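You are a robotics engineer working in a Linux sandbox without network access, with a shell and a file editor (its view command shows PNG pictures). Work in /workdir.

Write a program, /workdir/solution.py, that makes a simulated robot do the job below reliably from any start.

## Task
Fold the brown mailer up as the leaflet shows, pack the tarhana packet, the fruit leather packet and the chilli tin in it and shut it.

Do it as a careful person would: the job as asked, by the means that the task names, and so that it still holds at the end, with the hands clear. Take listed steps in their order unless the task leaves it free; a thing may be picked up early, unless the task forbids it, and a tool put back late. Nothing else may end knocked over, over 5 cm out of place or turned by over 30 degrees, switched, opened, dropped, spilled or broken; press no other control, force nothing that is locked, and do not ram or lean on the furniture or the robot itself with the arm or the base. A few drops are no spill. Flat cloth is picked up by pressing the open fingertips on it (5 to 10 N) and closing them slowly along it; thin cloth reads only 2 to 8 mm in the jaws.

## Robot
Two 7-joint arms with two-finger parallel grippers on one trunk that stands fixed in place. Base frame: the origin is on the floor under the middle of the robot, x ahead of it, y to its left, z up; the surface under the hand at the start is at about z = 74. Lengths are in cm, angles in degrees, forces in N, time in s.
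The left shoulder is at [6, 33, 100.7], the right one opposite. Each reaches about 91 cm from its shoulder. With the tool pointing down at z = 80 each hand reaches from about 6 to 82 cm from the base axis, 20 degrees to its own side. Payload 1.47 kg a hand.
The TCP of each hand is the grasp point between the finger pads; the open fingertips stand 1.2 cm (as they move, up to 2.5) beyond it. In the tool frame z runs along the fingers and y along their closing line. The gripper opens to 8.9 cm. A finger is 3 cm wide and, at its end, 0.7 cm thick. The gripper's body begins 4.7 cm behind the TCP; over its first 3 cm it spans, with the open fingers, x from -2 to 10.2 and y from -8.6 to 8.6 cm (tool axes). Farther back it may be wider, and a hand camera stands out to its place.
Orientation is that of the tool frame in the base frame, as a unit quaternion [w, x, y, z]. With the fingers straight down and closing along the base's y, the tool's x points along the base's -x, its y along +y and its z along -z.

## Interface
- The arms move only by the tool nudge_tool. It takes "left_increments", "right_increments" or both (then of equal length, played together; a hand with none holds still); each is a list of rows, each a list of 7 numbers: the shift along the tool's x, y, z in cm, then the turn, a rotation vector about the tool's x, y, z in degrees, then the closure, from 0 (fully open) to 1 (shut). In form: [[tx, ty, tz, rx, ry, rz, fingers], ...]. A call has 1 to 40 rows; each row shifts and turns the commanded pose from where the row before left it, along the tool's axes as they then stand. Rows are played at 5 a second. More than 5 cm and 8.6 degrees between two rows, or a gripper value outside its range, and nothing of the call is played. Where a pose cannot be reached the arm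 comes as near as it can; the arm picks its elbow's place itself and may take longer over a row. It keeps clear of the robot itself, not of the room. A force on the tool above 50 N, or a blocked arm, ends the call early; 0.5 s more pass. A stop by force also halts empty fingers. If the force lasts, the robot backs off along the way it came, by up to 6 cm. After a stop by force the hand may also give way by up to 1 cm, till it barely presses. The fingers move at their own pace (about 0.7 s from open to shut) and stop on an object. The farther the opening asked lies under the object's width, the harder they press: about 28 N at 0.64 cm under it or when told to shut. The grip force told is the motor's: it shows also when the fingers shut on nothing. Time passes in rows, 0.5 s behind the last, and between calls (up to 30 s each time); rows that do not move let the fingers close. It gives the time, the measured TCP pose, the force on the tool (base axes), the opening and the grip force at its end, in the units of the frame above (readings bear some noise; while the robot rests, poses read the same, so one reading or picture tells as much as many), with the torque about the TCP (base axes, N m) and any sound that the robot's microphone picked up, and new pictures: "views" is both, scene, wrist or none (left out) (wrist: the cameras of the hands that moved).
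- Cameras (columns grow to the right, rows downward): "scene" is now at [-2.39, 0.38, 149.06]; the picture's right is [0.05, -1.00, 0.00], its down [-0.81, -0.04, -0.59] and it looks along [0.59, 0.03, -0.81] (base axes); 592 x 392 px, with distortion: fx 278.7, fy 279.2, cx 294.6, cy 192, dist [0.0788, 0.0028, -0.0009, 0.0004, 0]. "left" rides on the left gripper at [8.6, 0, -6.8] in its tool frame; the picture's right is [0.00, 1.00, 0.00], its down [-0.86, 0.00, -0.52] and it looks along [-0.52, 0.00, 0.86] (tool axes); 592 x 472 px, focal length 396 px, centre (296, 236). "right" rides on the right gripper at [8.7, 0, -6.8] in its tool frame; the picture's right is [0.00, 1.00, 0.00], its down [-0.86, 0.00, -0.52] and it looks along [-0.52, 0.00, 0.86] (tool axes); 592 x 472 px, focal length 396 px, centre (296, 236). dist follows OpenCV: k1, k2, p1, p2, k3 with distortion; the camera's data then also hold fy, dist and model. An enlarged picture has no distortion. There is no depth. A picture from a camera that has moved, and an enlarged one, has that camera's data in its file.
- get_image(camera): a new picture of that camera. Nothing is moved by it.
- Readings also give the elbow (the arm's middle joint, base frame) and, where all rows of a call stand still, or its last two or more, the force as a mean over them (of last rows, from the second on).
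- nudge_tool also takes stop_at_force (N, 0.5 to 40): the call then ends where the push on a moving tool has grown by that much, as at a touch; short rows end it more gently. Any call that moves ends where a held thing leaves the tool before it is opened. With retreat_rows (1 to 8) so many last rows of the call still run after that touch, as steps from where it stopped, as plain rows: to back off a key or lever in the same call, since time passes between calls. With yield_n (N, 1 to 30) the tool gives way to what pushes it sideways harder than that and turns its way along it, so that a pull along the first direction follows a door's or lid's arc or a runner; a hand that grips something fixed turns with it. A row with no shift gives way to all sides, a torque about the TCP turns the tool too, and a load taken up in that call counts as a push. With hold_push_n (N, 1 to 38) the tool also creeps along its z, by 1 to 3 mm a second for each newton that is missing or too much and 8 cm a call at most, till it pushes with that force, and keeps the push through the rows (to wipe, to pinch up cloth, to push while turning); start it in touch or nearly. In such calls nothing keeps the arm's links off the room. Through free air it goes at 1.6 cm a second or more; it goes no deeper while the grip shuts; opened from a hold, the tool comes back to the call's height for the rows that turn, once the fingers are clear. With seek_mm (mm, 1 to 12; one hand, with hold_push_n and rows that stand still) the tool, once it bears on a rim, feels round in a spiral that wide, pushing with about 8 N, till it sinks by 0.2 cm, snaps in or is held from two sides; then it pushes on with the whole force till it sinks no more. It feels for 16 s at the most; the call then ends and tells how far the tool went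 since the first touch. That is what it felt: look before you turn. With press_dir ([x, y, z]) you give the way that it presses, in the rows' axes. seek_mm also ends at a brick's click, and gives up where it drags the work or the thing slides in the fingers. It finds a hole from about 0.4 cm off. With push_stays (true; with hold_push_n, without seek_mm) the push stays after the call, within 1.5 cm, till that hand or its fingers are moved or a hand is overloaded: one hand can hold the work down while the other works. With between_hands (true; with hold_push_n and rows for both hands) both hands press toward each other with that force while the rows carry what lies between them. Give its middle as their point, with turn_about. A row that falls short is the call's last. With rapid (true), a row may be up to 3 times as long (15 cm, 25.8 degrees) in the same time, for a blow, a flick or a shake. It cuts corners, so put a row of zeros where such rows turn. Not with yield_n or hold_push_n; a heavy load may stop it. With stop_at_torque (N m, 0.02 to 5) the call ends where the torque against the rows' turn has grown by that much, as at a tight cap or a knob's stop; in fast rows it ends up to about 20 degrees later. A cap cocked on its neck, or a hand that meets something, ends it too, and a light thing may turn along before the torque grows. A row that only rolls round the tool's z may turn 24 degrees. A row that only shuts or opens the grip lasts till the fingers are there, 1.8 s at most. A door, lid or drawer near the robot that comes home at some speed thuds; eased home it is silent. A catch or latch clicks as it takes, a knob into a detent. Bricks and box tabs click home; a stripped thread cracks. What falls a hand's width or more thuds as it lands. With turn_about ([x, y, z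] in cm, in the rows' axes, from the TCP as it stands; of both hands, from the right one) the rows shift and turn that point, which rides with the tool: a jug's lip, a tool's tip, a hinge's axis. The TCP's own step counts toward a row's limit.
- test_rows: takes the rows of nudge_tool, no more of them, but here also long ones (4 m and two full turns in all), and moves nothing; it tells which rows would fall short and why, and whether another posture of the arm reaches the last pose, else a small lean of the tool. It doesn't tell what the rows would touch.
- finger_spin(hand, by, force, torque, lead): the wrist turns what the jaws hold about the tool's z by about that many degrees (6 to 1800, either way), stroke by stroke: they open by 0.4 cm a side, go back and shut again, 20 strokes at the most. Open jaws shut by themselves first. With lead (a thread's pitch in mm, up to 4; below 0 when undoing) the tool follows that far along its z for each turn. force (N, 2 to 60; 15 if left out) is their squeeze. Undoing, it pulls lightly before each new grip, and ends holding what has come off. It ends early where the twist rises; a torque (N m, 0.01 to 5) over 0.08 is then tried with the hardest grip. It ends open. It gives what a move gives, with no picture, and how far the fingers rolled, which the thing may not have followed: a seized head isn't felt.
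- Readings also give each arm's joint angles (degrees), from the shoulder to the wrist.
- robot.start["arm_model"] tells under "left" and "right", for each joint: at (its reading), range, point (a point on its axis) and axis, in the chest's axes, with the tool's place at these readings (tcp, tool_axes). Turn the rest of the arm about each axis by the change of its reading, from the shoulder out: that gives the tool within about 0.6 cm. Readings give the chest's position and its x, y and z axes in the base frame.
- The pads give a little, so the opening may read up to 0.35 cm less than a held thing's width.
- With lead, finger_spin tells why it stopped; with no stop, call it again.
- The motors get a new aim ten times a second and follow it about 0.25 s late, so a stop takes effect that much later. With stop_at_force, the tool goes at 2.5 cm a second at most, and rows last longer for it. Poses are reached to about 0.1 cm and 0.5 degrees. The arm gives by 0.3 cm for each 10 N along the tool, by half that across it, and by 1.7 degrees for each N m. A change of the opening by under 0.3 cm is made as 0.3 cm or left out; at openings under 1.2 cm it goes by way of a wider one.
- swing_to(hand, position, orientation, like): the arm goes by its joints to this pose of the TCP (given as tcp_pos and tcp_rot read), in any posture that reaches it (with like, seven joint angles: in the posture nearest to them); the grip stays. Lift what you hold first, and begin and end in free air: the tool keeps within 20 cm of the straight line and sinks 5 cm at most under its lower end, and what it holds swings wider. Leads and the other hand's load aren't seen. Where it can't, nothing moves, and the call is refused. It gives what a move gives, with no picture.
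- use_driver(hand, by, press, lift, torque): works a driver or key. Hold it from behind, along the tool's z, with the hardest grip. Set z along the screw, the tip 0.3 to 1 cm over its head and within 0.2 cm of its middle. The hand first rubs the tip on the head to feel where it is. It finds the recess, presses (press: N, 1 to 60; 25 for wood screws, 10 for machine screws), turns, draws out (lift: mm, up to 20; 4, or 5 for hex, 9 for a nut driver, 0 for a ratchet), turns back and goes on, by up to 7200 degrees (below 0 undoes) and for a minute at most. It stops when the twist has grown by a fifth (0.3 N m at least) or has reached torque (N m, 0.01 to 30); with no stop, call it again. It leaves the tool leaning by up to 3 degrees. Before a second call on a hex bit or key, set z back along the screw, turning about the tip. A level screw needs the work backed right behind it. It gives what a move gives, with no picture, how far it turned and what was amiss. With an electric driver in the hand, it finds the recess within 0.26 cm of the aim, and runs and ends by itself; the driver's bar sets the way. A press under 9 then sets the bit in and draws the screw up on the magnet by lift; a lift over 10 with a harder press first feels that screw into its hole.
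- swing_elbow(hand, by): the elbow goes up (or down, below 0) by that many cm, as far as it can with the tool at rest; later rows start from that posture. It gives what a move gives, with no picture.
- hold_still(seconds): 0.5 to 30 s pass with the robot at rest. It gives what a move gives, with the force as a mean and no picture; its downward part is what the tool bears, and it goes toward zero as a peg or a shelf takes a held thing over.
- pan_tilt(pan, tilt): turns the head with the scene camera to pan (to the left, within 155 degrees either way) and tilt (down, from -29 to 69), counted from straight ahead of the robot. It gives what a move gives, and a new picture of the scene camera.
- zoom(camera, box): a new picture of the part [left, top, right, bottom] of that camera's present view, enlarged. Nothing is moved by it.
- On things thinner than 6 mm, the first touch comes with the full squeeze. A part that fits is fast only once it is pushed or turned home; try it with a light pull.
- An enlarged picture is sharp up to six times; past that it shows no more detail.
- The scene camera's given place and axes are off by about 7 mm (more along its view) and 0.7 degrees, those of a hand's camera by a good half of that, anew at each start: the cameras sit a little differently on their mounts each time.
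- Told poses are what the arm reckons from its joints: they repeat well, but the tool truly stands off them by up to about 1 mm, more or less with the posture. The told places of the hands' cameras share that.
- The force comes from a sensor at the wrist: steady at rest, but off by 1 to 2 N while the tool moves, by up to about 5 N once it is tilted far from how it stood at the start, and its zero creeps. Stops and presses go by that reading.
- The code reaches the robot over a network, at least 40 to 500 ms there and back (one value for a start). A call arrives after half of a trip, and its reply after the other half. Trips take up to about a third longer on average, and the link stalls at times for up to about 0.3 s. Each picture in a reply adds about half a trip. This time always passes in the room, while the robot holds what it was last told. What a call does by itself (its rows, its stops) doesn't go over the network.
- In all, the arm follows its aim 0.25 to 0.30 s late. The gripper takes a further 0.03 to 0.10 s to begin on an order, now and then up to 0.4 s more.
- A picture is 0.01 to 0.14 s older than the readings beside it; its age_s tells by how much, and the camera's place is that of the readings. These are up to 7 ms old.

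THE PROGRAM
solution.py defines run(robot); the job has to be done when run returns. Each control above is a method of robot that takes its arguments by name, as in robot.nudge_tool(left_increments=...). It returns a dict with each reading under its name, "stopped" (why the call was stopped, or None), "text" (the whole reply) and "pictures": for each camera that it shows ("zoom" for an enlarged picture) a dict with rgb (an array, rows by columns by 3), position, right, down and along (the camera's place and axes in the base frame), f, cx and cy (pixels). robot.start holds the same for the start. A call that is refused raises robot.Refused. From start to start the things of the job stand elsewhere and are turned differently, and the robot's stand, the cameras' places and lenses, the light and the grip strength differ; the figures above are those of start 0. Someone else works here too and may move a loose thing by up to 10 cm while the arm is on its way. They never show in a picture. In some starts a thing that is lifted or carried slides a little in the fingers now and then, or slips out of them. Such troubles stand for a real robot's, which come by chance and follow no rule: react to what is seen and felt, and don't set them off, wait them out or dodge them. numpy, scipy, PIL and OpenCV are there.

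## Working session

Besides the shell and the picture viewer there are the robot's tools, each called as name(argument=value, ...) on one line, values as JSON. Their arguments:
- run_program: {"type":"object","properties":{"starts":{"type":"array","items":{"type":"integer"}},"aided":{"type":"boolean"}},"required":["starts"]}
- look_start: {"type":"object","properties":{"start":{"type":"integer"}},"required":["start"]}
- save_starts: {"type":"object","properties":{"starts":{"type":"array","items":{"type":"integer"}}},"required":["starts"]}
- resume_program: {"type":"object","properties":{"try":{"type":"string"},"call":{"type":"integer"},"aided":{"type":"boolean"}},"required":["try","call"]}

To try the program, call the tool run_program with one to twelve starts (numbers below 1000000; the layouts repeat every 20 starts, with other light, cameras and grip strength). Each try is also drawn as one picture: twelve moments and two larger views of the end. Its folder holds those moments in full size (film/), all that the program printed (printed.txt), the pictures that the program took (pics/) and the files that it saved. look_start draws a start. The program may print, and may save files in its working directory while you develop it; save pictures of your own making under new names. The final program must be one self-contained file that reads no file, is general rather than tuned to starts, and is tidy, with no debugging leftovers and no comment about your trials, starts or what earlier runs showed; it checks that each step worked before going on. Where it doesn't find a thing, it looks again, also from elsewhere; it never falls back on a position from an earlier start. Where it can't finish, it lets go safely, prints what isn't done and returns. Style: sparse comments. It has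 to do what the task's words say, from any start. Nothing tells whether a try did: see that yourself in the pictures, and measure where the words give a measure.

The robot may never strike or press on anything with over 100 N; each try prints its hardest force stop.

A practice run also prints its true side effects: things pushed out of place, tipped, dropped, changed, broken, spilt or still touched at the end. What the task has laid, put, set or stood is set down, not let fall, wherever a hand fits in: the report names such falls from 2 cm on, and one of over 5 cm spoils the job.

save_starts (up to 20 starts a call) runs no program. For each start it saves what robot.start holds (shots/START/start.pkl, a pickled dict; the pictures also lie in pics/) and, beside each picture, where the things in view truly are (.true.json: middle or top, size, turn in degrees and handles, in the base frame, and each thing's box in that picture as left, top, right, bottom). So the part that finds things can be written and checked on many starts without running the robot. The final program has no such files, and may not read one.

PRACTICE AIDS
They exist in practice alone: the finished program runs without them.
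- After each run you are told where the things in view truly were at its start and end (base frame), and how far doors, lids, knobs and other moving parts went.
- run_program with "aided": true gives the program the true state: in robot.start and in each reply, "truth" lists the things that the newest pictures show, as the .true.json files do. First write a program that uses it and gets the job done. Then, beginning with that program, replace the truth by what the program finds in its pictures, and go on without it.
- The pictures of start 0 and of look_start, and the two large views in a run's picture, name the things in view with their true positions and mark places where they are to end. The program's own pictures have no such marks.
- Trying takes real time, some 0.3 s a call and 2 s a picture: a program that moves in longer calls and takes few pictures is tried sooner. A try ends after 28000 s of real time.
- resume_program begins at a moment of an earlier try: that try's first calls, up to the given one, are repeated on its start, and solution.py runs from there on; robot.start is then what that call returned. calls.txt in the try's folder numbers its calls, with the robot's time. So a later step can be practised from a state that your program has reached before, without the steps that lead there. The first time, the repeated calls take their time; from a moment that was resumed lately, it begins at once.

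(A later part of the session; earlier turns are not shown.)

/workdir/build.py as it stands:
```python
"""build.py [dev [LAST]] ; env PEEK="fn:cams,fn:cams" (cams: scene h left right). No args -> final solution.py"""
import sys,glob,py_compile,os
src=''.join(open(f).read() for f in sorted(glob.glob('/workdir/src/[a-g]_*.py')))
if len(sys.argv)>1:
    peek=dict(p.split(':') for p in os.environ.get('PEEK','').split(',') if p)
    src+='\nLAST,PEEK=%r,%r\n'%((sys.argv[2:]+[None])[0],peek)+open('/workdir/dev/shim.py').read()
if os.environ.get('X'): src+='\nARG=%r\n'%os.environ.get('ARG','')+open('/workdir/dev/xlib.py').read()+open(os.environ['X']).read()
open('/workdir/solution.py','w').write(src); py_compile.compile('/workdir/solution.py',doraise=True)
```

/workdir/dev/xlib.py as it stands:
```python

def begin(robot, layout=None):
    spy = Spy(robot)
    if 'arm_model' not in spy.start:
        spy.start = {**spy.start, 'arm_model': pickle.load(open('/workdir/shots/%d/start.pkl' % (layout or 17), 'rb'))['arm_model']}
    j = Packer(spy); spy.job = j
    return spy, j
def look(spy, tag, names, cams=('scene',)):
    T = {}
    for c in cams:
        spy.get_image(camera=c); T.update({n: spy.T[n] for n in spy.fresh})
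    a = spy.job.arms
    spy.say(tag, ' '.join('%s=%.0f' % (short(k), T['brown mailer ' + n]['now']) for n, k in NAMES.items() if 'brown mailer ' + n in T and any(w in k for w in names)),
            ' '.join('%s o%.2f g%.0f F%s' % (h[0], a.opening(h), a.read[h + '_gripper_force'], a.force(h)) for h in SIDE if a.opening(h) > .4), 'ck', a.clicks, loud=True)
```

resume_program(try="075_start358", call=233, aided=true)

```text
start 358: the program ran to its end; ended at 589 s after 59 calls; force stops 0; side effects: none; picture: runs/076_start358/film.png
truly, at the start (base frame, cm): brown mailer middle [51.5, -13.1, 74.1], turned -105.0 degrees; tarhana packet middle [62.7, 30.6, 75.4], turned -21.0 degrees; brown mailer inside top [51.9, -13.2, 74.3], turned -105.0 degrees; fruit leather packet middle [68.8, 8.5, 75.0], turned 23.0 degrees; chilli tin middle [64.9, -38.6, 75.5], turned 152.0 degrees; brown mailer left front ear middle [46.0, 0.5, 74.1], turned to -0.0 degrees (shut 90.0, open 0.0); brown mailer left inner wall middle [56.2, 4.5, 74.1], turned to 0.0 degrees (shut 90.0, open 0.0); brown mailer left wall top middle [55.4, 1.6, 74.1], turned to 0.0 degrees (shut 90.0, open 0.0); brown mailer left outer wall middle [54.6, -1.4, 74.1], turned to 0.0 degrees (shut 90.0, open 0.0); brown mailer right front ear middle [40.0, -22.2, 74.1], turned to -0.0 degrees (shut 90.0, open 0.0); brown mailer right outer wall middle [48.4, -24.8, 74.1], turned to 0.0 degrees (shut 90.0, open 0.0); brown mailer right wall top middle [47.6, -27.8, 74.1], turned to 0.0 degrees (shut 90.0, open 0.0); brown mailer right inner wall middle [46.9, -30.7, 74.1], turned to 0.0 degrees (shut 90.0, open 0.0); brown mailer front wall middle [42.9, -10.8, 74.1], turned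 to 0.0 degrees (shut 90.0, open 0.0); brown mailer left back ear middle [63.0, -4.0, 74.1], turned to 0.0 degrees (shut 90.0, open 0.0); brown mailer right back ear middle [57.0, -26.7, 74.1], turned to 0.0 degrees (shut 90.0, open 0.0)
truly, at the end (base frame, cm): brown mailer middle [46.5, -0.1, 74.1], turned -90.0 degrees; tarhana packet middle [50.0, 41.1, 75.4], turned -8.0 degrees; brown mailer inside top [46.9, -0.1, 74.3], turned -90.0 degrees; fruit leather packet middle [63.0, 40.5, 75.0], turned 48.0 degrees; chilli tin middle [49.4, -45.3, 75.5], turned 141.0 degrees; brown mailer right lid wing middle [53.1, -10.3, 85.8], turned to 0.5 degrees (shut 90.0, open 0.0); brown mailer left lid wing middle [53.1, 10.1, 85.8], turned to -1.0 degrees (shut 90.0, open 0.0); brown mailer right wall top middle [46.5, -9.1, 79.7], turned to 87.9 degrees (shut 90.0, open 0.0); brown mailer tuck flap middle [53.3, -0.1, 94.0], turned to 0.0 degrees (shut 90.0, open 0.0); brown mailer left inner wall middle [46.5, 18.1, 74.2], turned to 0.1 degrees (shut 90.0, open 0.0); brown mailer right outer wall middle [46.5, -9.4, 76.9], turned to 89.5 degrees (shut 90.0, open 0.0); brown mailer right front ear middle [43.1, -9.1, 76.8], turned to 89.5 degrees (shut 90.0, open 0.0); brown mailer left wall top middle [46.5, 15.1, 74.2], turned to 0.1 degrees (shut 90.0, open 0.0); brown mailer left front ear middle [43.0, 9.2, 76.8], turned to 84.4 degrees (shut 90.0, open 0.0); brown mailer right inner wall middle [46.5, -8.7, 77.0], turned to 91.3 degrees (shut 90.0, open 0.0); brown mailer left back ear middle [50.1, 9.2, 76.9], turned to 83.1 degrees (shut 90.0, open 0.0)
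truly, parts that move: brown mailer left front ear turns from 90 (shut) to 0 (open) degrees: -0 at the start, -5.5 to 146.2 on the way, 84.4 at the end; brown mailer left inner wall turns from 90 (shut) to 0 (open) degrees: 0 at the start, 0 to 0.1 on the way, 0.1 at the end; brown mailer left wall top turns from 90 (shut) to 0 (open) degrees: 0 at the start, 0 to 0.6 on the way, 0.1 at the end; brown mailer left outer wall turns from 90 (shut) to 0 (open) degrees: 0 at the start, -0.1 to 1.4 on the way, 0.2 at the end; brown mailer right front ear turns from 90 (shut) to 0 (open) degrees: -0 at the start, -5.5 to 157.4 on the way, 89.5 at the end; brown mailer right outer wall turns from 90 (shut) to 0 (open) degrees: 0 at the start, 0 to 90.5 on the way, 89.5 at the end; brown mailer right wall top turns from 90 (shut) to 0 (open) degrees: 0 at the start, 0 to 98.5 on the way, 87.9 at the end; brown mailer right inner wall turns from 90 (shut) to 0 (open) degrees: 0 at the start, 0 to 109.8 on the way, 91.3 at the end
[59 589s] END fold_side right
```

```bash
cd /workdir && python3 build.py dev && wc -l solution.py src/*.py && awk 'length>120{print FILENAME": "FNR": "length}' src/*.py
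```

```text
  1734 solution.py
   129 src/a_geo.py
   268 src/b_see.py
   194 src/c_arms.py
   287 src/d_bench.py
   163 src/e_open.py
   292 src/f_fold.py
   301 src/g_shut.py
  3368 total
```

```bash
cd /workdir && cat src/g_shut.py
```

```text
# fingertips' height on the item, where it is set down (u, v, w), where it is to end (u); all keep clear of the wings
PACKING = {TIN: (1.3, (2, -2.6, CARD), 4.5), TARHANA: (1.5, (-2.3, .8, CARD), -2.3),
           LEATHER: (.6, (-2.3, .8, CARD + TARHANA.height), -2.3)}
ELBOW_ROOM, TRIES = 28, 8
# lid's angle, flap's angle and the hand's pitch, as the flap is squeezed in behind the front wall
TUCK = ((50, 30, -15), (50, 45, -9), (50, 55, -4), (50, 65, 2), (51, 75, 8), (52, 86, 13), (53, 97, 17),
        (54, 108, 20), (56, 113, 20), (60, 115, 20), (64, 114, 20), (67, 113, 20), (70, 111, 20), (73, 106, 20))


class Packer(Folder):
    def on_wall(self, hand, off=0.):
        """Both fingers lie across the top of a side wall, or `off` from it."""
        s = SIDE[hand]
        return self.tip(((8.7 + off) * s, 0, 7.4 + off), lean(87, -s * X, UP), 5)

    def find_packed(self, item, level):
        """Place (u, v) and turn of the item if it is seen in the mailer."""
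        view = self.close_up(np.array([self.at(u, v, w) for u in (-10, 10) for v, w in ((-7, 0), (7, 6))]))
        body, local = Packed(item, level), (MAP - self.at(0, 0, 0)) @ rot(UP, self.pose[2])
        within = (abs(local[..., 0]) < 8) & (abs(local[..., 1]) < 5)
        state = search(view, body, self.pose + (0, 0, 90), [0] if item.round else range(-90, 90, 5), within)
        if (body.evidence(view)[view.cover(body.faces(state)) > 0] > 0).mean() > .2:
            return np.r_[local[cell(state)][:2], wrap(state[2] - self.pose[2] - 90)]

    def draw(self, hand, y):
        """Takes the mailer by a side wall and draws it to `y` from the middle."""
        at_wall = partial(self.over_wall, hand, -1.5)
        self.ready(hand, at_wall(11, 3))
        self.confirm()
        self.straddle(hand, -1.5, 4)
        self.arms.move(hand, *grip(.7))
        self.check_pinch(hand)
        self.pose = self.middle() + (0, y, 0)
        self.arms.move(hand, at_wall(4, .7), step=.8, turn=2)
        self.arms.move(hand, at_wall(4.3, 3), *wait(3), at_wall(11, 3))
        self.retire(hand)
        self.locate()

    def centre(self):
        x, y, yaw = self.pose - self.middle()
        if np.hypot(x, y) > 3.5 or abs(wrap(yaw)) > 8:
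            self.draw('right' if y > 0 else 'left', 0)

    def held(self, foot, turn=0):
        """Way point that brings the bottom of the held item to `foot`."""
        hand, item, *_ = self.load
        return self.tip(foot + PACKING[item][0] * UP, rot(UP, -SIDE[hand] * turn) @ DOWN, self.arms.gap[hand])

    def make_way(self, item):
        """An item that lies too near the mailer for the hand is parked afresh, with the mailer drawn aside."""
        y = self.items[item][1]
        if abs(y - self.pose[1]) < ELBOW_ROOM - 2:
            away = np.sign(self.pose[1] - y)
            self.draw('left' if away > 0 else 'right', np.clip(y + away * ELBOW_ROOM, -18, 18))
            self.seek(item)
        if abs(y) < ELBOW_ROOM - 2:
            self.park(item)
            self.retire(*SIDE)
        self.centre()

    def fetch(self, item):
        """Brings the item from the table over the side wall; gives the hand."""
        arms, (tips, (u, v, w), _) = self.arms, PACKING[item]
        self.seek(item)
        self.make_way(item)
        hand = self.pick(item, tips)
        if hand is None:
            self.park(item)
            hand = self.pick(item, tips)
        if hand is None:
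            raise Stuck('cannot reach the ' + item.name)
        s, lane = SIDE[hand], min(v, -.3)
        arms.shift(hand, 3 * UP)
        arms.travel(hand, *self.held((ELBOW_ROOM * s, lane, 4), 25))
        self.check_load()
        self.confirm()
        arms.move(hand, self.held((20 * s, lane, 4), 12), self.held((17 * s, lane, 7.2), 6),
                  self.held((u, lane, 7.2)), self.held((u, v, w + 1.5)))
        return hand

    def take_up(self, item, u, v, turn):
        """Lifts an item that has fallen into the mailer; one that lies by a wall is first pushed off it."""
        arms, hand, (tips, spot, _) = self.arms, 'right' if u > 0 else 'left', PACKING[item]
        s, v = SIDE[hand], np.clip(v, -3.3, 1)
        self.ready(hand, self.tip((u, v, 12), DOWN))
        if abs(u) + item.width / 2 > 5.3:
            self.slide(hand, v, 8.3 * s, 5.6 * s, 4.4)
            raise Stuck('the %s lay by a wall' % item.name)
        p, R, _ = self.tip((u, v, spot[2] + tips), rot(UP, np.clip(turn, -20, 20)) @ DOWN, item.width)
        size = self.grasp(hand, item, p, R, 1.2)
        if size is None:
            raise Stuck('cannot get hold of the ' + item.name)
        if size == item.height:
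            out, S = p + self.way((ELBOW_ROOM + 2) * s - u, 1 - v, 0), self.held(spot, 30)[1]
            arms.move(hand, (p + 7 * UP, R, None), ((p + out) / 2 + 7 * UP, None, None), (out + 2 * UP, S, None))
            arms.move(hand, (out - (spot[2] + .4) * UP, None, None), step=.4, stop_at_force=3)
            self.tip_over()
            raise Stuck('the %s stood on edge' % item.name)
        arms.move(hand, (p + 1.5 * UP, R, None), self.held(spot + 1.5 * UP), step=1)
        return hand

    def slide(self, hand, v, start, end, gap=0.):
        """Pushes with the back of a finger from u = start to end; an open hand goes astride the side wall."""
        arms, holder, d = self.arms, OTHER[hand], np.sign(end - start)
        above, top, down = (self.tip((start - d * gap / 2, v, w), DOWN, gap) for w in (8, 6.2, 2.8))
        self.ready(holder, self.on_wall(holder, 2.5))
        arms.move(hand, above, *wait(3), top)
        arms.move(hand, down, step=.5, stop_at_force=3)
        self.hold(holder, self.on_wall(holder), .5)
        p = arms.aim[hand][0] + self.way(end - start, 0, 0)
        arms.move(hand, (arms.aim[hand][0] - .2 * UP, None, None), (p - .2 * UP, None, None), step=.5)
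        arms.move(hand, (p + self.way(-.4 * d, 0, .5), None, None), (p + self.way(-.4 * d, 0, 6), None, None))
        arms.move(holder, self.on_wall(holder, 3))

    def pack(self, item):
        _, spot, goal = PACKING[item]
        u, v, w = spot

        def in_place():
            return place is not None and (self.failures > TRIES - 3 or abs(place[0] - goal) < 1.1 and not self.fallen)

        self.locate()
        place = self.find_packed(item, w) if self.failures else None
        if not in_place():
            hand = self.fetch(item) if place is None else self.take_up(item, *place)
            self.check_load()
            self.set_down(self.held(spot)[0], .5)
            self.arms.move(hand, self.tip((u, v, 8), DOWN, self.arms.gap[hand]), step=1.5)
            if goal > u:
                self.slide(hand, v, u - item.width / 2 - 1.4, goal - item.width / 2 - .65)
            self.arms.move(hand, self.tip((u, -1, 11), DOWN), self.tip((20 * SIDE[hand], -2, 16), DOWN), step=4)
            self.retire(*SIDE)
            self.locate()
            place = self.find_packed(item, w)
        if not in_place():
            raise Stuck('the %s is not in its place in the mailer' % item.name)
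        self.centre()
        del self.items[item]

    def fold_wing(self, hand, top=157):
        """Bends a wing of the standing lid in, while the other hand pinches the lid's top."""
        arms, s, holder, wing = self.arms, SIDE[hand], OTHER[hand], hand + ' wing'
        self.locate(free=['lid'])
        hinge, out, along, _ = panel('flap', self.angles)
        p = hinge - out - 2.5 * s * along
        held = rot(X, bearing(out[[2, 1]]) * -1) @ lean(25, s * X, s * X)
        self.ready(holder, self.tip(p - 10 * held[:, 2], held, 4))
        self.confirm()
        arms.move(holder, self.tip(p - .6 * held[:, 2], held, 4), step=2)
        arms.move(holder, self.tip(p, held), *wait(4))
        self.check_pinch(holder)
        R = lean(60, -s * X, Y)

        def outside(angle, clear=0.):
            key = (-1.3 * np.clip((90 - angle) / 20, -1, 1), 0, 0)
            return bear(wing, {**self.angles, wing: angle}, R, 3.7, .5, key=key, clear=clear)

        first = self.angles[wing]
        start = outside(first, 1.)
        self.ready(hand, self.tip(start + vec(7 * s, 0, 3), R))
        arms.move(hand, self.tip(start + vec(4 * s, 0, 1), R), self.tip(start, R), step=2.5)
        arms.move(hand, *[self.tip(outside(a), R) for a in (*np.arange(first, top, 10), top)], *wait(2), step=1)
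        arms.rest(4)
        arms.move(hand, *[self.tip(outside(a), R) for a in np.arange(top, 69, -10)], step=1.5)
        arms.shift(hand, self.way(8 * s, 0, 2))
        arms.move(holder, self.tip(p - .4 * held[:, 2], held, 3), *wait(3), self.tip(p - 10 * held[:, 2], held, 3))
        self.retire(*SIDE)
        self.locate(*({wing: angle} for angle in (90, 70, 55, 30, 0)))
        if self.angles[wing] < 80:
            raise Stuck('the %s still stands out' % wing)

    def crease_flap(self):
        """Turns the flap down in a pinch. It is left springy, for its spring keeps the lid shut."""
        arms = self.arms
        self.locate({'flap': 0}, {'flap': 58}, free=['lid'])
        if self.angles['flap']:
            return

        def pinch(lid, flap, out=1.6, gap=0.):
            hinge, e, along, _ = panel('flap', {**self.angles, 'lid': lid, 'flap': flap})
            return self.tip(hinge + out * e + along, rot(X, max(0, 2 - lid - flap)) @ orient(-e, -along), gap)

        lid = self.angles['lid']
        self.ready('right', pinch(lid, 0, 8.5, 4))
        self.ready('left', self.on_wall('left', 2.5))
        self.confirm()
        self.hold('left', self.on_wall('left'), .6)
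        arms.move('right', pinch(lid, 0, 2.1, 4), step=2)
        arms.move('right', pinch(lid, 0), *wait(4))
        self.check_pinch('right')
        arms.move('right', *[pinch(lid + (-44 - lid) * f, 110 * f) for f in np.linspace(0, 1, 23)], step=1.5)
        arms.rest(3.5)
        arms.move('right', *[pinch(k - 44, 110 - .68 * k) for k in range(4, 66, 5)], *wait(5), pinch(14, 66),
                  pinch(10, 66, 2.2, 4), *wait(3), pinch(10, 66, 7, 4))
        arms.move('right', self.tip((14, -4, 23), lean(30, Y, -X), 4), step=4)
        arms.move('left', self.on_wall('left', 3))
        self.retire(*SIDE)
        self.locate({'flap': 58}, {'flap': 0}, free=['lid'])
        if not self.angles['flap']:
            raise Stuck('the flap still stands straight')

    def measure_lid(self):
        states = [(90, 90), (82, 98), (74, 100)] + [(lid, 58) for lid in range(-5, 66, 5)]
        self.locate({}, *({'lid': lid, 'flap': flap} for lid, flap in states), side='right')

    def close_lid(self):
        """Straddles lid and flap, squeezes the flap in behind the front wall and presses the lid home."""
        arms = self.arms

        def axes(pitch):
            R = rot(X, pitch) @ lean(0, Y, -X)
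            return R, R[:, 1] * np.sign(R[1, 1])

        def on_lid(lid, out, gap, pitch=0):
            (hinge, e, _, normal), (R, back) = panel('lid', {**self.angles, 'lid': lid}), axes(pitch)
            return self.tip(hinge + out * e - CARD / 2 * normal - back * gap / 2 + X, R, gap)

        def astride(lid, flap, pitch):
            angles = {**self.angles, 'lid': lid, 'flap': flap}
            (hinge, _, _, normal), (R, back) = panel('lid', angles), axes(pitch)
            fold, e, _, inside = panel('flap', angles)
            p = fold + 3.8 * e - CARD / 2 * inside
            gap = ((p - hinge) @ normal + CARD / 2) / -(back @ normal)
            return self.tip(p + back * gap / 2 + X, R, gap)

        if self.failures:
            self.measure_lid()
        lid = self.angles['lid']
        if lid > 85:
            return
        tilt = [on_lid(a, 9 + .026 * a, 8.8, -.3 * a) for a in np.linspace(min(lid - 4, 45), 50, 11)]
        p, R, gap = tilt[0]
        self.ready('right', (p + self.way(0, 1, 10), R, gap))
        self.ready('left', self.on_wall('left', 2.5))
        self.confirm()
        self.hold('left', self.on_wall('left'), .6)
        if lid < 70:
            arms.move('right', (p + self.way(0, 1, 0), R, gap))
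            arms.move('right', *tilt, *wait(2), step=1)
            arms.move('right', *[astride(*a) for a in TUCK[:-1]], *wait(2), step=.5)
            if arms.force('right')[2] > 12:
                raise Stuck('the flap has caught on the front wall')
            arms.move('right', astride(*TUCK[-1]), *wait(2), on_lid(76, 7.5, 8, 12), step=.5)
        arms.move('right', on_lid(max(80, lid - 8), 8.5, 8, 5), on_lid(84, 9, 8), on_lid(87, 9, 8), step=.7)
        arms.move('right', on_lid(96, 9, 8), step=.2, stop_at_force=12)
        arms.rest(8)
        arms.shift('right', 10 * UP)
        arms.move('left', self.on_wall('left', 3))
        self.retire(*SIDE)
        self.angles.update(lid=90, flap=90)
        self.measure_lid()
        if self.angles['lid'] < 85:
            raise Stuck('the lid has come open again')

    def check_wings(self):
        for hand in SIDE:
            self.locate({hand + ' wing': 90}, {hand + ' wing': 0})
            if not self.angles[hand + ' wing']:
                raise Stuck('the %s wing has stayed outside' % hand)

    def steps(self):
        return [
            ('look over the table', self.survey),
            ('make room', self.clear_table),
            ('fold up the front wall', self.raise_front),
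            ('fold up the back wall', self.raise_back),
            ('set the back wall square', self.set_back),
            *(('fold in the %s ears' % hand, partial(self.fold_ears, hand)) for hand in ('left', 'right')),
            *(('roll in the %s wall' % hand, partial(self.fold_side, hand)) for hand in ('right', 'left')),
            *(('pack the ' + item.name, partial(self.pack, item)) for item in PACKING),
            *(('fold the %s wing' % hand, partial(self.fold_wing, hand)) for hand in ('right', 'left')),
            ('fold the flap', self.crease_flap),
            ('shut the lid', self.close_lid),
            ('get the wings inside', self.check_wings),
        ]

    def attempt(self, step):
        """Runs a step; after a failure it lets go and starts that step afresh. Tells whether it worked."""
        for self.failures in range(TRIES):
            try:
                step()
                return True
            except (Stuck, self.robot.Refused) as trouble:
                print('Trouble:', trouble)
            try:
                self.let_go()
            except (Stuck, self.robot.Refused) as trouble:
                print('Trouble while letting go:', trouble)
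        return False


def run(robot):
    job = Packer(robot)
    steps = job.steps()
    for done, (_, step) in enumerate(steps):
        if not job.attempt(step):
            print('Not done:', ', '.join(words for words, _ in steps[done:]))
            return
    print('The mailer is folded, packed and shut.')
```

```bash
cd /workdir && cat src/a_geo.py src/b_see.py
```

```text
"""Folds the roll-end mailer, packs it and shuts it."""
import re
from functools import partial

import cv2
import numpy as np
from scipy.optimize import least_squares
from scipy.spatial.transform import Rotation

TABLE = 74.0
CARD = 0.3
SIDE = {'left': -1, 'right': 1}
OTHER = {'left': 'right', 'right': 'left'}
X, Y, UP = np.eye(3)


class Stuck(Exception):
    pass


def vec(*values):
    return np.array(values, float)


def unit(v):
    return np.asarray(v, float) / np.linalg.norm(v)


def wrap(angle, period=360):
    return (angle + period / 2) % period - period / 2


def bearing(v):
    return np.degrees(np.arctan2(v[1], v[0]))


def rot(axis, angle):
    return cv2.Rodrigues(unit(axis) * np.radians(angle))[0]


def turn_between(R, S):
    return np.degrees(Rotation.from_matrix(R.T @ S).as_rotvec())


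def orient(z, x):
    z = unit(z)
    x = unit(x - z * (x @ z))
    return np.column_stack([x, np.cross(z, x), z])


def lean(angle, way, camera):
    """Fingers down, their tips leading by `angle` along the level direction `way`."""
    a = np.radians(angle)
    return orient(np.sin(a) * unit(way) - np.cos(a) * UP, camera)


def placed(pose):
    return rot(UP, pose[2]), vec(pose[0], pose[1], TABLE)


# The mailer's own frame: u to its right, v toward the lid, w up; a pose is (x, y, direction of u).
def whole(half):
    return half + [(-u, v) for u, v in half[::-1]]


def blank_panels():
    """name: (parent, middle of the hinge, way out from it, length, half width, outline)"""
    ear = [(9, 6.35), (14.75, 6.35), (14.75, 9.95), (12.3, 11.25), (9, 11.5)]
    panels = {
        'base': (None, (0, 0), (0, 1), 6.15, 9.32, whole([(9.32, -6.15), (9.32, 6.15)])),
        'front': ('base', (0, -6.15), (0, -1), 5.47, 9.0, whole([(0, -10.5), (1.1, -11.62), (9, -11.62), (9, -6.15)])),
        'back': ('base', (0, 6.15), (0, 1), 5.47, 9.0, whole([(9, 6.15), (9, 11.64)])),
        'lid': ('back', (0, 11.64), (0, 1), 11.97, 8.19, whole([(8.19, 11.64), (8.19, 23.61)])),
        'flap': ('lid', (0, 23.61), (0, 1), 4.8, 8.0,
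                 whole([(7.7, 23.61), (7.7, 26.45), (7.43, 27.45), (6.7, 28.18), (5.7, 28.45)])),
    }
    sided = {
        'front ear': ('front', (9, -8.95), 5.7, 2.6, [(u, -v) for u, v in ear]),
        'back ear': ('back', (9, 8.95), 5.7, 2.6, ear),
        'outer': ('base', (9.32, 0), 5.51, 6.1, [(9.32, -6.2), (14.83, -6.2), (14.83, 6.2), (9.32, 6.2)]),
        'top': ('outer', (14.83, 0), .69, 6.0, [(14.83, -6), (15.52, -6), (15.52, 6), (14.83, 6)]),
        'inner': ('top', (15.52, 0), 5.43, 5.85,
                  [(15.52, -6), (20.95, -5.7), (20.95, -4.35), (21.2, -4.3), (21.2, -2), (20.95, -1.95),
                   (20.95, 1.95), (21.2, 2), (21.2, 4.3), (20.95, 4.35), (20.95, 5.7), (15.52, 6)]),
        'wing': ('lid', (8.19, 17.6), 4.6, 5.7,
                 [(8.19, 11.7), (10, 12.7), (11, 14), (12.85, 16.9), (12.85, 21.5), (8.19, 23.1)]),
    }
    for hand, s in SIDE.items():
        for name, (parent, (u, v), length, half, outline) in sided.items():
            parent = hand + ' ' + parent if parent in sided else parent
            panels[hand + ' ' + name] = (parent, (s * u, v), (s, 0), length, half, [(s * a, b) for a, b in outline])
    return panels


PANELS = blank_panels()


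def folded(angles):
    """Rotation and shift that take each panel from the flat blank to its folded place."""
    moves = {None: (np.eye(3), np.zeros(3))}
    for name, (parent, at, way, *_) in PANELS.items():
        R, t = moves[parent]
        if angles.get(name):
            p = vec(*at, CARD / 2)
            S = rot((way[1], -way[0], 0), angles[name])
            R, t = R @ S, R @ (p - S @ p) + t
        moves[name] = R, t
    return moves


def panel(name, angles):
    """Middle of the hinge, way out from it, way along it, normal of the inner face."""
    R, t = folded(angles)[name]
    at, way = PANELS[name][1:3]
    return R @ vec(*at, CARD / 2) + t, R @ vec(*way, 0), R @ vec(abs(way[1]), abs(way[0]), 0), R @ UP


def rim(outline, spacing=.5):
    """Points round a flat outline, with their outward normals."""
    a = np.array(outline, float)
    b = np.roll(a, -1, 0)
    sign = np.sign((a[:, 0] * b[:, 1] - a[:, 1] * b[:, 0]).sum())
    points, normals = [], []
    for p, q in zip(a, b):
        n = int(np.linalg.norm(q - p) / spacing)
        for f in (np.arange(n) + .5) / max(n, 1):
            points.append([*(p + f * (q - p)), 0])
            normals.append(sign * unit([q[1] - p[1], p[0] - q[0], 0]))
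    return np.array(points), np.array(normals)


# Colours are log(R/G), log(B/G), counted from the table's, which takes out each camera's cast.
BROWN, TIN_LID = vec(.40, -.42), vec(.24, -.2)


class View:
    """One picture, with the running estimate of how its camera sits on its mount."""

    def __init__(self, picture, camera, mounts):
        self.data, self.camera, self.mounts = picture, camera, mounts
        rgb = cv2.GaussianBlur(picture['rgb'].astype(np.float32), (0, 0), .8) + 2
        self.size = rgb.shape[:2]
        colour = np.log(rgb[..., [0, 2]] / rgb[..., 1:2])
        lit = (rgb[..., 1] > 35) & (rgb.max(2) < 252)
        blue = (colour[..., 1] - colour[..., 0])[lit]
        near = abs(blue - np.percentile(blue, 97)) < .15
        self.colour = colour - np.median(colour[lit][near], 0)
        self.light = np.log(rgb[..., 1] / np.median(rgb[..., 1][lit][near]))
        self.colour[(self.light > .55) & (self.like((0, 0)) < .2)] = TIN_LID  # glare
        self.table = self.like((0, 0)) < .13
        self.brown = self.like(BROWN) < .13

    def like(self, colour):
        return np.linalg.norm(self.colour - colour, axis=2)

    def frame(self, mount=None):
        mount = self.mounts[self.camera] if mount is None else mount
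        R = np.column_stack([self.data[k] for k in ('right', 'down', 'along')])
        return self.data['position'] + R @ mount[:3], R @ cv2.Rodrigues(np.radians(mount[3:]))[0]

    def pixel(self, points, mount=None):
        eye, R = self.frame(mount)
        d = (points - eye) @ R
        z = np.maximum(d[..., 2], 1)
        x, y, c = d[..., 0] / z, d[..., 1] / z, self.data
        if c.get('dist') is not None:
            k1, k2, p1, p2, k3 = c['dist']
            r = x * x + y * y
            x, y = x * k + 2 * p1 * x * y + p2 * (r + 2 * x * x), y * k + p1 * (r + 2 * y * y) + 2 * p2 * x * y
        return np.stack([c['cx'] + c['f'] * x, c['cy'] + c.get('fy', c['f']) * y], -1)

    def sample(self, image, pixels, outside=0):
        xy = pixels.astype(np.float32)
        return cv2.remap(image.astype(np.float32), xy[..., 0], xy[..., 1], cv2.INTER_LINEAR,
                         borderValue=(outside,) * 3)

    def scale(self, point):
        eye, R = self.frame()
        return self.data['f'] / ((point - eye) @ R[:, 2])

    def cover(self, faces):
        mask = np.zeros(self.size, np.uint8)
        for face in faces:
            cv2.fillPoly(mask, [np.clip(self.pixel(face) * 16, -1e6, 1e6).astype(np.int32)], 1, shift=4)
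        return mask

    def plan(self, image, height=0):
        """The image as it lies on the map of the table."""
        return self.sample(image, self.pixel(MAP + UP * height))


CELL = .5
MAP = np.dstack(np.meshgrid(np.arange(10, 125, CELL), np.arange(-90, 90, CELL), [TABLE], indexing='ij'))


def cell(points):
    index = np.rint((np.asarray(points)[..., :2] - MAP[0, 0, :2]) / CELL).astype(int)
    return np.clip(index[..., 0], 0, MAP.shape[0] - 1), np.clip(index[..., 1], 0, MAP.shape[1] - 1)


class Mailer:
    """Shape of the mailer; its state is the pose, then the angles of the folds named in `free`."""
    contrast, extent = np.linalg.norm(BROWN), 80
    rims = {name: rim(p[5]) for name, p in PANELS.items()}

    def __init__(self, angles=None, free=()):
        self.angles, self.free = dict(angles or {}), list(free)

    def moves(self, state):
        M, c = placed(state)
        moves = folded({**self.angles, **dict(zip(self.free, state[3:]))})
        return {name: (M @ moves[name][0], M @ moves[name][1] + c) for name in PANELS}

    def faces(self, state):
        return [np.array([(u, v, w) for u, v in PANELS[name][5]]) @ R.T + t
                for name, (R, t) in self.moves(state).items() for w in (0, CARD)]

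    def edges(self, state, eye):
        """Points that may lie on the silhouette, with their tangents and outward ways."""
        out = []
        for name, (R, t) in self.moves(state).items():
            points, way = self.rims[name][0] @ R.T + t, self.rims[name][1] @ R.T
            sight = eye - points
            lift = CARD / 2 * (1 - np.sign((sight * way).sum(1)) * np.sign(sight @ R[:, 2]))
            out.append((points + lift[:, None] * R[:, 2], np.cross(way, R[:, 2]), way))
        return [np.vstack(part) for part in zip(*out)]

    def owns(self, colour):
        return np.linalg.norm(colour - BROWN, axis=-1) < .17

    def evidence(self, view):
        return view.brown * 1. - view.table


class Item:
    """A packet or tin standing on the table; `hue` bounds the colour that tells it from the others."""
    contrast, extent = .3, 32

    def __init__(self, name, size, hue, least):
        self.name, (self.length, self.width, self.height), self.hue, self.least = name, size, hue, least
        self.round = self.length == self.width
        a = np.linspace(0, 2 * np.pi, 24, endpoint=False)
        shape = np.c_[np.cos(a), np.sin(a)] if self.round else vec((1, -1), (1, 1), (-1, 1), (-1, -1))
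        self.outline = np.c_[shape * size[:2] / 2, np.zeros(len(shape))]
        self.rim = rim(self.outline[:, :2], .3)

    def faces(self, state):
        M, c = placed(state)
        foot = self.outline @ M.T + c
        top = foot + UP * self.height
        return [foot, top] + [np.array([foot[k - 1], foot[k], top[k], top[k - 1]]) for k in range(len(foot))]

    def edges(self, state, eye):
        M, c = placed(state)
        points, way = self.rim[0] @ M.T + c, self.rim[1] @ M.T
        return points + (((eye - points) * way).sum(1) < 0)[:, None] * UP * self.height, np.cross(way, UP), way

    def owns(self, colour):
        return np.linalg.norm(colour, axis=-1) > .17

    def tint(self, colour):
        return (colour[..., 0] > self.hue[0]) & (colour[..., 1] > self.hue[1]) & (colour[..., 1] < self.hue[2])

    def evidence(self, view):
        others = np.any([item.tint(view.colour) for item in ITEMS if item is not self], 0)
        return np.select([self.tint(view.colour), view.table, others | view.brown], [2., -1., 0.], .6)


class Packed:
    """The top of an item that lies in the mailer, `level` above the table."""
    extent = 16

    def __init__(self, item, level):
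        self.item, self.level = item, level

    def faces(self, state):
        return [self.item.faces(state)[1] + self.level * UP]

    def evidence(self, view):
        own = self.item.tint(view.colour) | (self.item.round & (view.like(TIN_LID) < .2) & ~view.table)
        return np.select([view.like(BROWN) < .08, own], [-.5, 1.], 0.)


LEATHER = Item('fruit leather packet', (9.5, 4., 2.), (.38, -.04, 1), .2)
TIN = Item('chilli tin', (5.2, 5.2, 3.), (.5, -.36, -.05), .02)
TARHANA = Item('tarhana packet', (9.5, 5.2, 2.8), (.53, -2, -.38), .2)
ITEMS = (LEATHER, TIN, TARHANA)


def find_edges(view, body, state, reach):
    """Where the body's silhouette truly meets the table in this view, within `reach` cm of its model."""
    points, along, out = body.edges(state, view.frame()[0])
    at = view.pixel(points)
    normal = (view.pixel(points + .05 * along) - at)[:, ::-1] * (1, -1)
    normal /= np.linalg.norm(normal, axis=1, keepdims=True) + 1e-9
    normal *= np.sign(((view.pixel(points + .05 * out) - at) * normal).sum(1))[:, None]
    scale = view.scale(points.mean(0))
    band = int(np.clip(.3 * scale, 3, 6))
    beyond = at[:, None] + normal[:, None] * vec(2.5, band + 2)[:, None]
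    index = np.flatnonzero(view.sample(view.cover(body.faces(state)), beyond, 1).max(1) < .1)
    if not len(index):
        return index, at[:0], at[:0], scale, 0
    at, normal, n = at[index], normal[index], int(reach * scale) + 2
    steps = np.arange(-n - band, n + band + 1.)
    colour = view.sample(view.colour, at[:, None] + normal[:, None] * steps[:, None], 9)
    apart = np.linalg.norm(colour, axis=2)
    level = np.minimum(apart / body.contrast, 1)

    def runs(values, start):
        return np.mean([values[:, band + k:band + k + 2 * n + 1] for k in range(start, start + band - 1)], 0)

    valid = (runs(apart, 2) < .14) & (runs(body.owns(colour), -band) > .6)
    fall = (runs(level, 1 - band) - runs(level, 1)) * valid
    best = np.argmax(fall - .15 * abs(steps[band:-band]) / n, 1)
    rows = np.arange(len(index))
    window = level[rows[:, None], best[:, None] + np.arange(2 * band + 1)]
    high, low = window[:, :2].mean(1), window[:, -2:].mean(1)
    share = (window - low[:, None]) / np.maximum(high - low, .1)[:, None]
    offset = best - n - band - .5 + share.sum(1)
    good = fall[rows, best] > .4
    unhidden = (view.sample(view.table | view.brown, beyond[index])[:, 1] > .5) | good
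    return index[good], (at + normal * offset[:, None])[good], normal[good], scale, max(unhidden.sum(), .5 * len(index))


def fit(body, state, views, spread, reaches=(1.5, .7, .35), calibrate=False):
    """Fits the state (and the cameras' mounts) to the silhouette; also gives the share of it that was found."""
    start, size, mounts = np.array(state, float), len(state), views[0].mounts
    cameras = sorted({view.camera for view in views}) if calibrate else []
    x = np.concatenate([start] + [mounts[c] for c in cameras])
    prior = np.r_[start, np.zeros(6 * len(cameras))]
    sigma = np.concatenate([spread] + [(.6 if c == 'scene' else .35) * vec(1, 1, 2, 1, 1, 1) for c in cameras])

    def mount(x, camera):
        return x[size + 6 * cameras.index(camera):][:6] if calibrate else None

    def misses(x):
        return np.concatenate([
            ((view.pixel(body.edges(x[:size], view.frame()[0])[0][index], mount(x, view.camera)) - at)
             * normal).sum(1) / scale for view, (index, at, normal, scale, _) in zip(views, found)])

    for reach in reaches:
        found = [find_edges(view, body, x[:size], reach) for view in views]
        if sum(len(f[0]) for f in found) < 8:
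            return start, 0.
        soft = reach / 5

        def residuals(x):
            d = misses(x) / soft
            return np.r_[np.sign(d) * np.sqrt(np.log1p(d * d)) * .4, (x - prior) / sigma]

        x = x + least_squares(lambda d: residuals(x + d - 1), np.ones(len(x)), diff_step=1e-3, max_nfev=12).x - 1
        for camera in cameras:
            mounts[camera] = mount(x, camera)
    return x[:size], (abs(misses(x)) < .3 + 1 / found[0][3]).sum() / sum(f[4] for f in found)


def search(view, body, state, turns, within=None):
    """Slides the body's shadow over the map, at each of these turns, to where it matches best."""
    seen = view.plan(body.evidence(view))
    eye, faces, best = view.frame()[0], body.faces(state), None
    centre, half = vec(*state[:2], TABLE), body.extent
    allowed = np.ones(seen.shape, bool) if within is None else within
    for turn in turns:
        mask = np.zeros((2 * half + 1,) * 2, np.uint8)
        for face in faces:
            p = (face - centre) @ rot(UP, turn).T + centre
            p = eye + (p - eye) * ((eye[2] - TABLE) / (eye[2] - p[:, 2:]))
            cv2.fillPoly(mask, [np.rint((p - centre)[:, 1::-1] / CELL + half).astype(np.int32)], 1)
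        pattern = 2. * mask - cv2.dilate(mask, np.ones((5, 5)))
        score = cv2.filter2D(seen, -1, pattern.astype(np.float32), borderType=cv2.BORDER_CONSTANT)
        at = np.unravel_index(np.where(allowed, score, -np.inf).argmax(), score.shape)
        if best is None or score[at] > best[0]:
            best = score[at], MAP[at][:2], turn
    return np.r_[best[1], wrap(state[2] + best[2]), state[3:]]


def judge(views, pose, options):
    """Of these sets of fold angles, the one whose silhouette fits best; the first one wins a near tie."""
    def wrong(angles):
        faces = Mailer(angles).faces(pose)
        return sum(np.where(view.cover(faces), view.table, view.brown).sum() / view.scale(placed(pose)[1]) ** 2
                   for view in views) - 2 * (angles is options[0])

    return min(options, key=wrong)


def find_item(view, item, near, within):
    """Pose of the item in this view, or None."""
    state = vec(*near[:2], 0)
    for _ in range(2):
        state = search(view, item, state, [0] if item.round else range(0, 180, 10), within)
    state, share = fit(item, state, [view], [2, 2, 15], (1.2, .6, .4))
    inside = view.cover(item.faces(state)) > 0
    plain = item.round and view.camera != 'scene' and share > .8
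    if share > .4 and view.table[inside].mean() < .25 and (plain or item.tint(view.colour[inside]).mean() > item.least):
        return state
```

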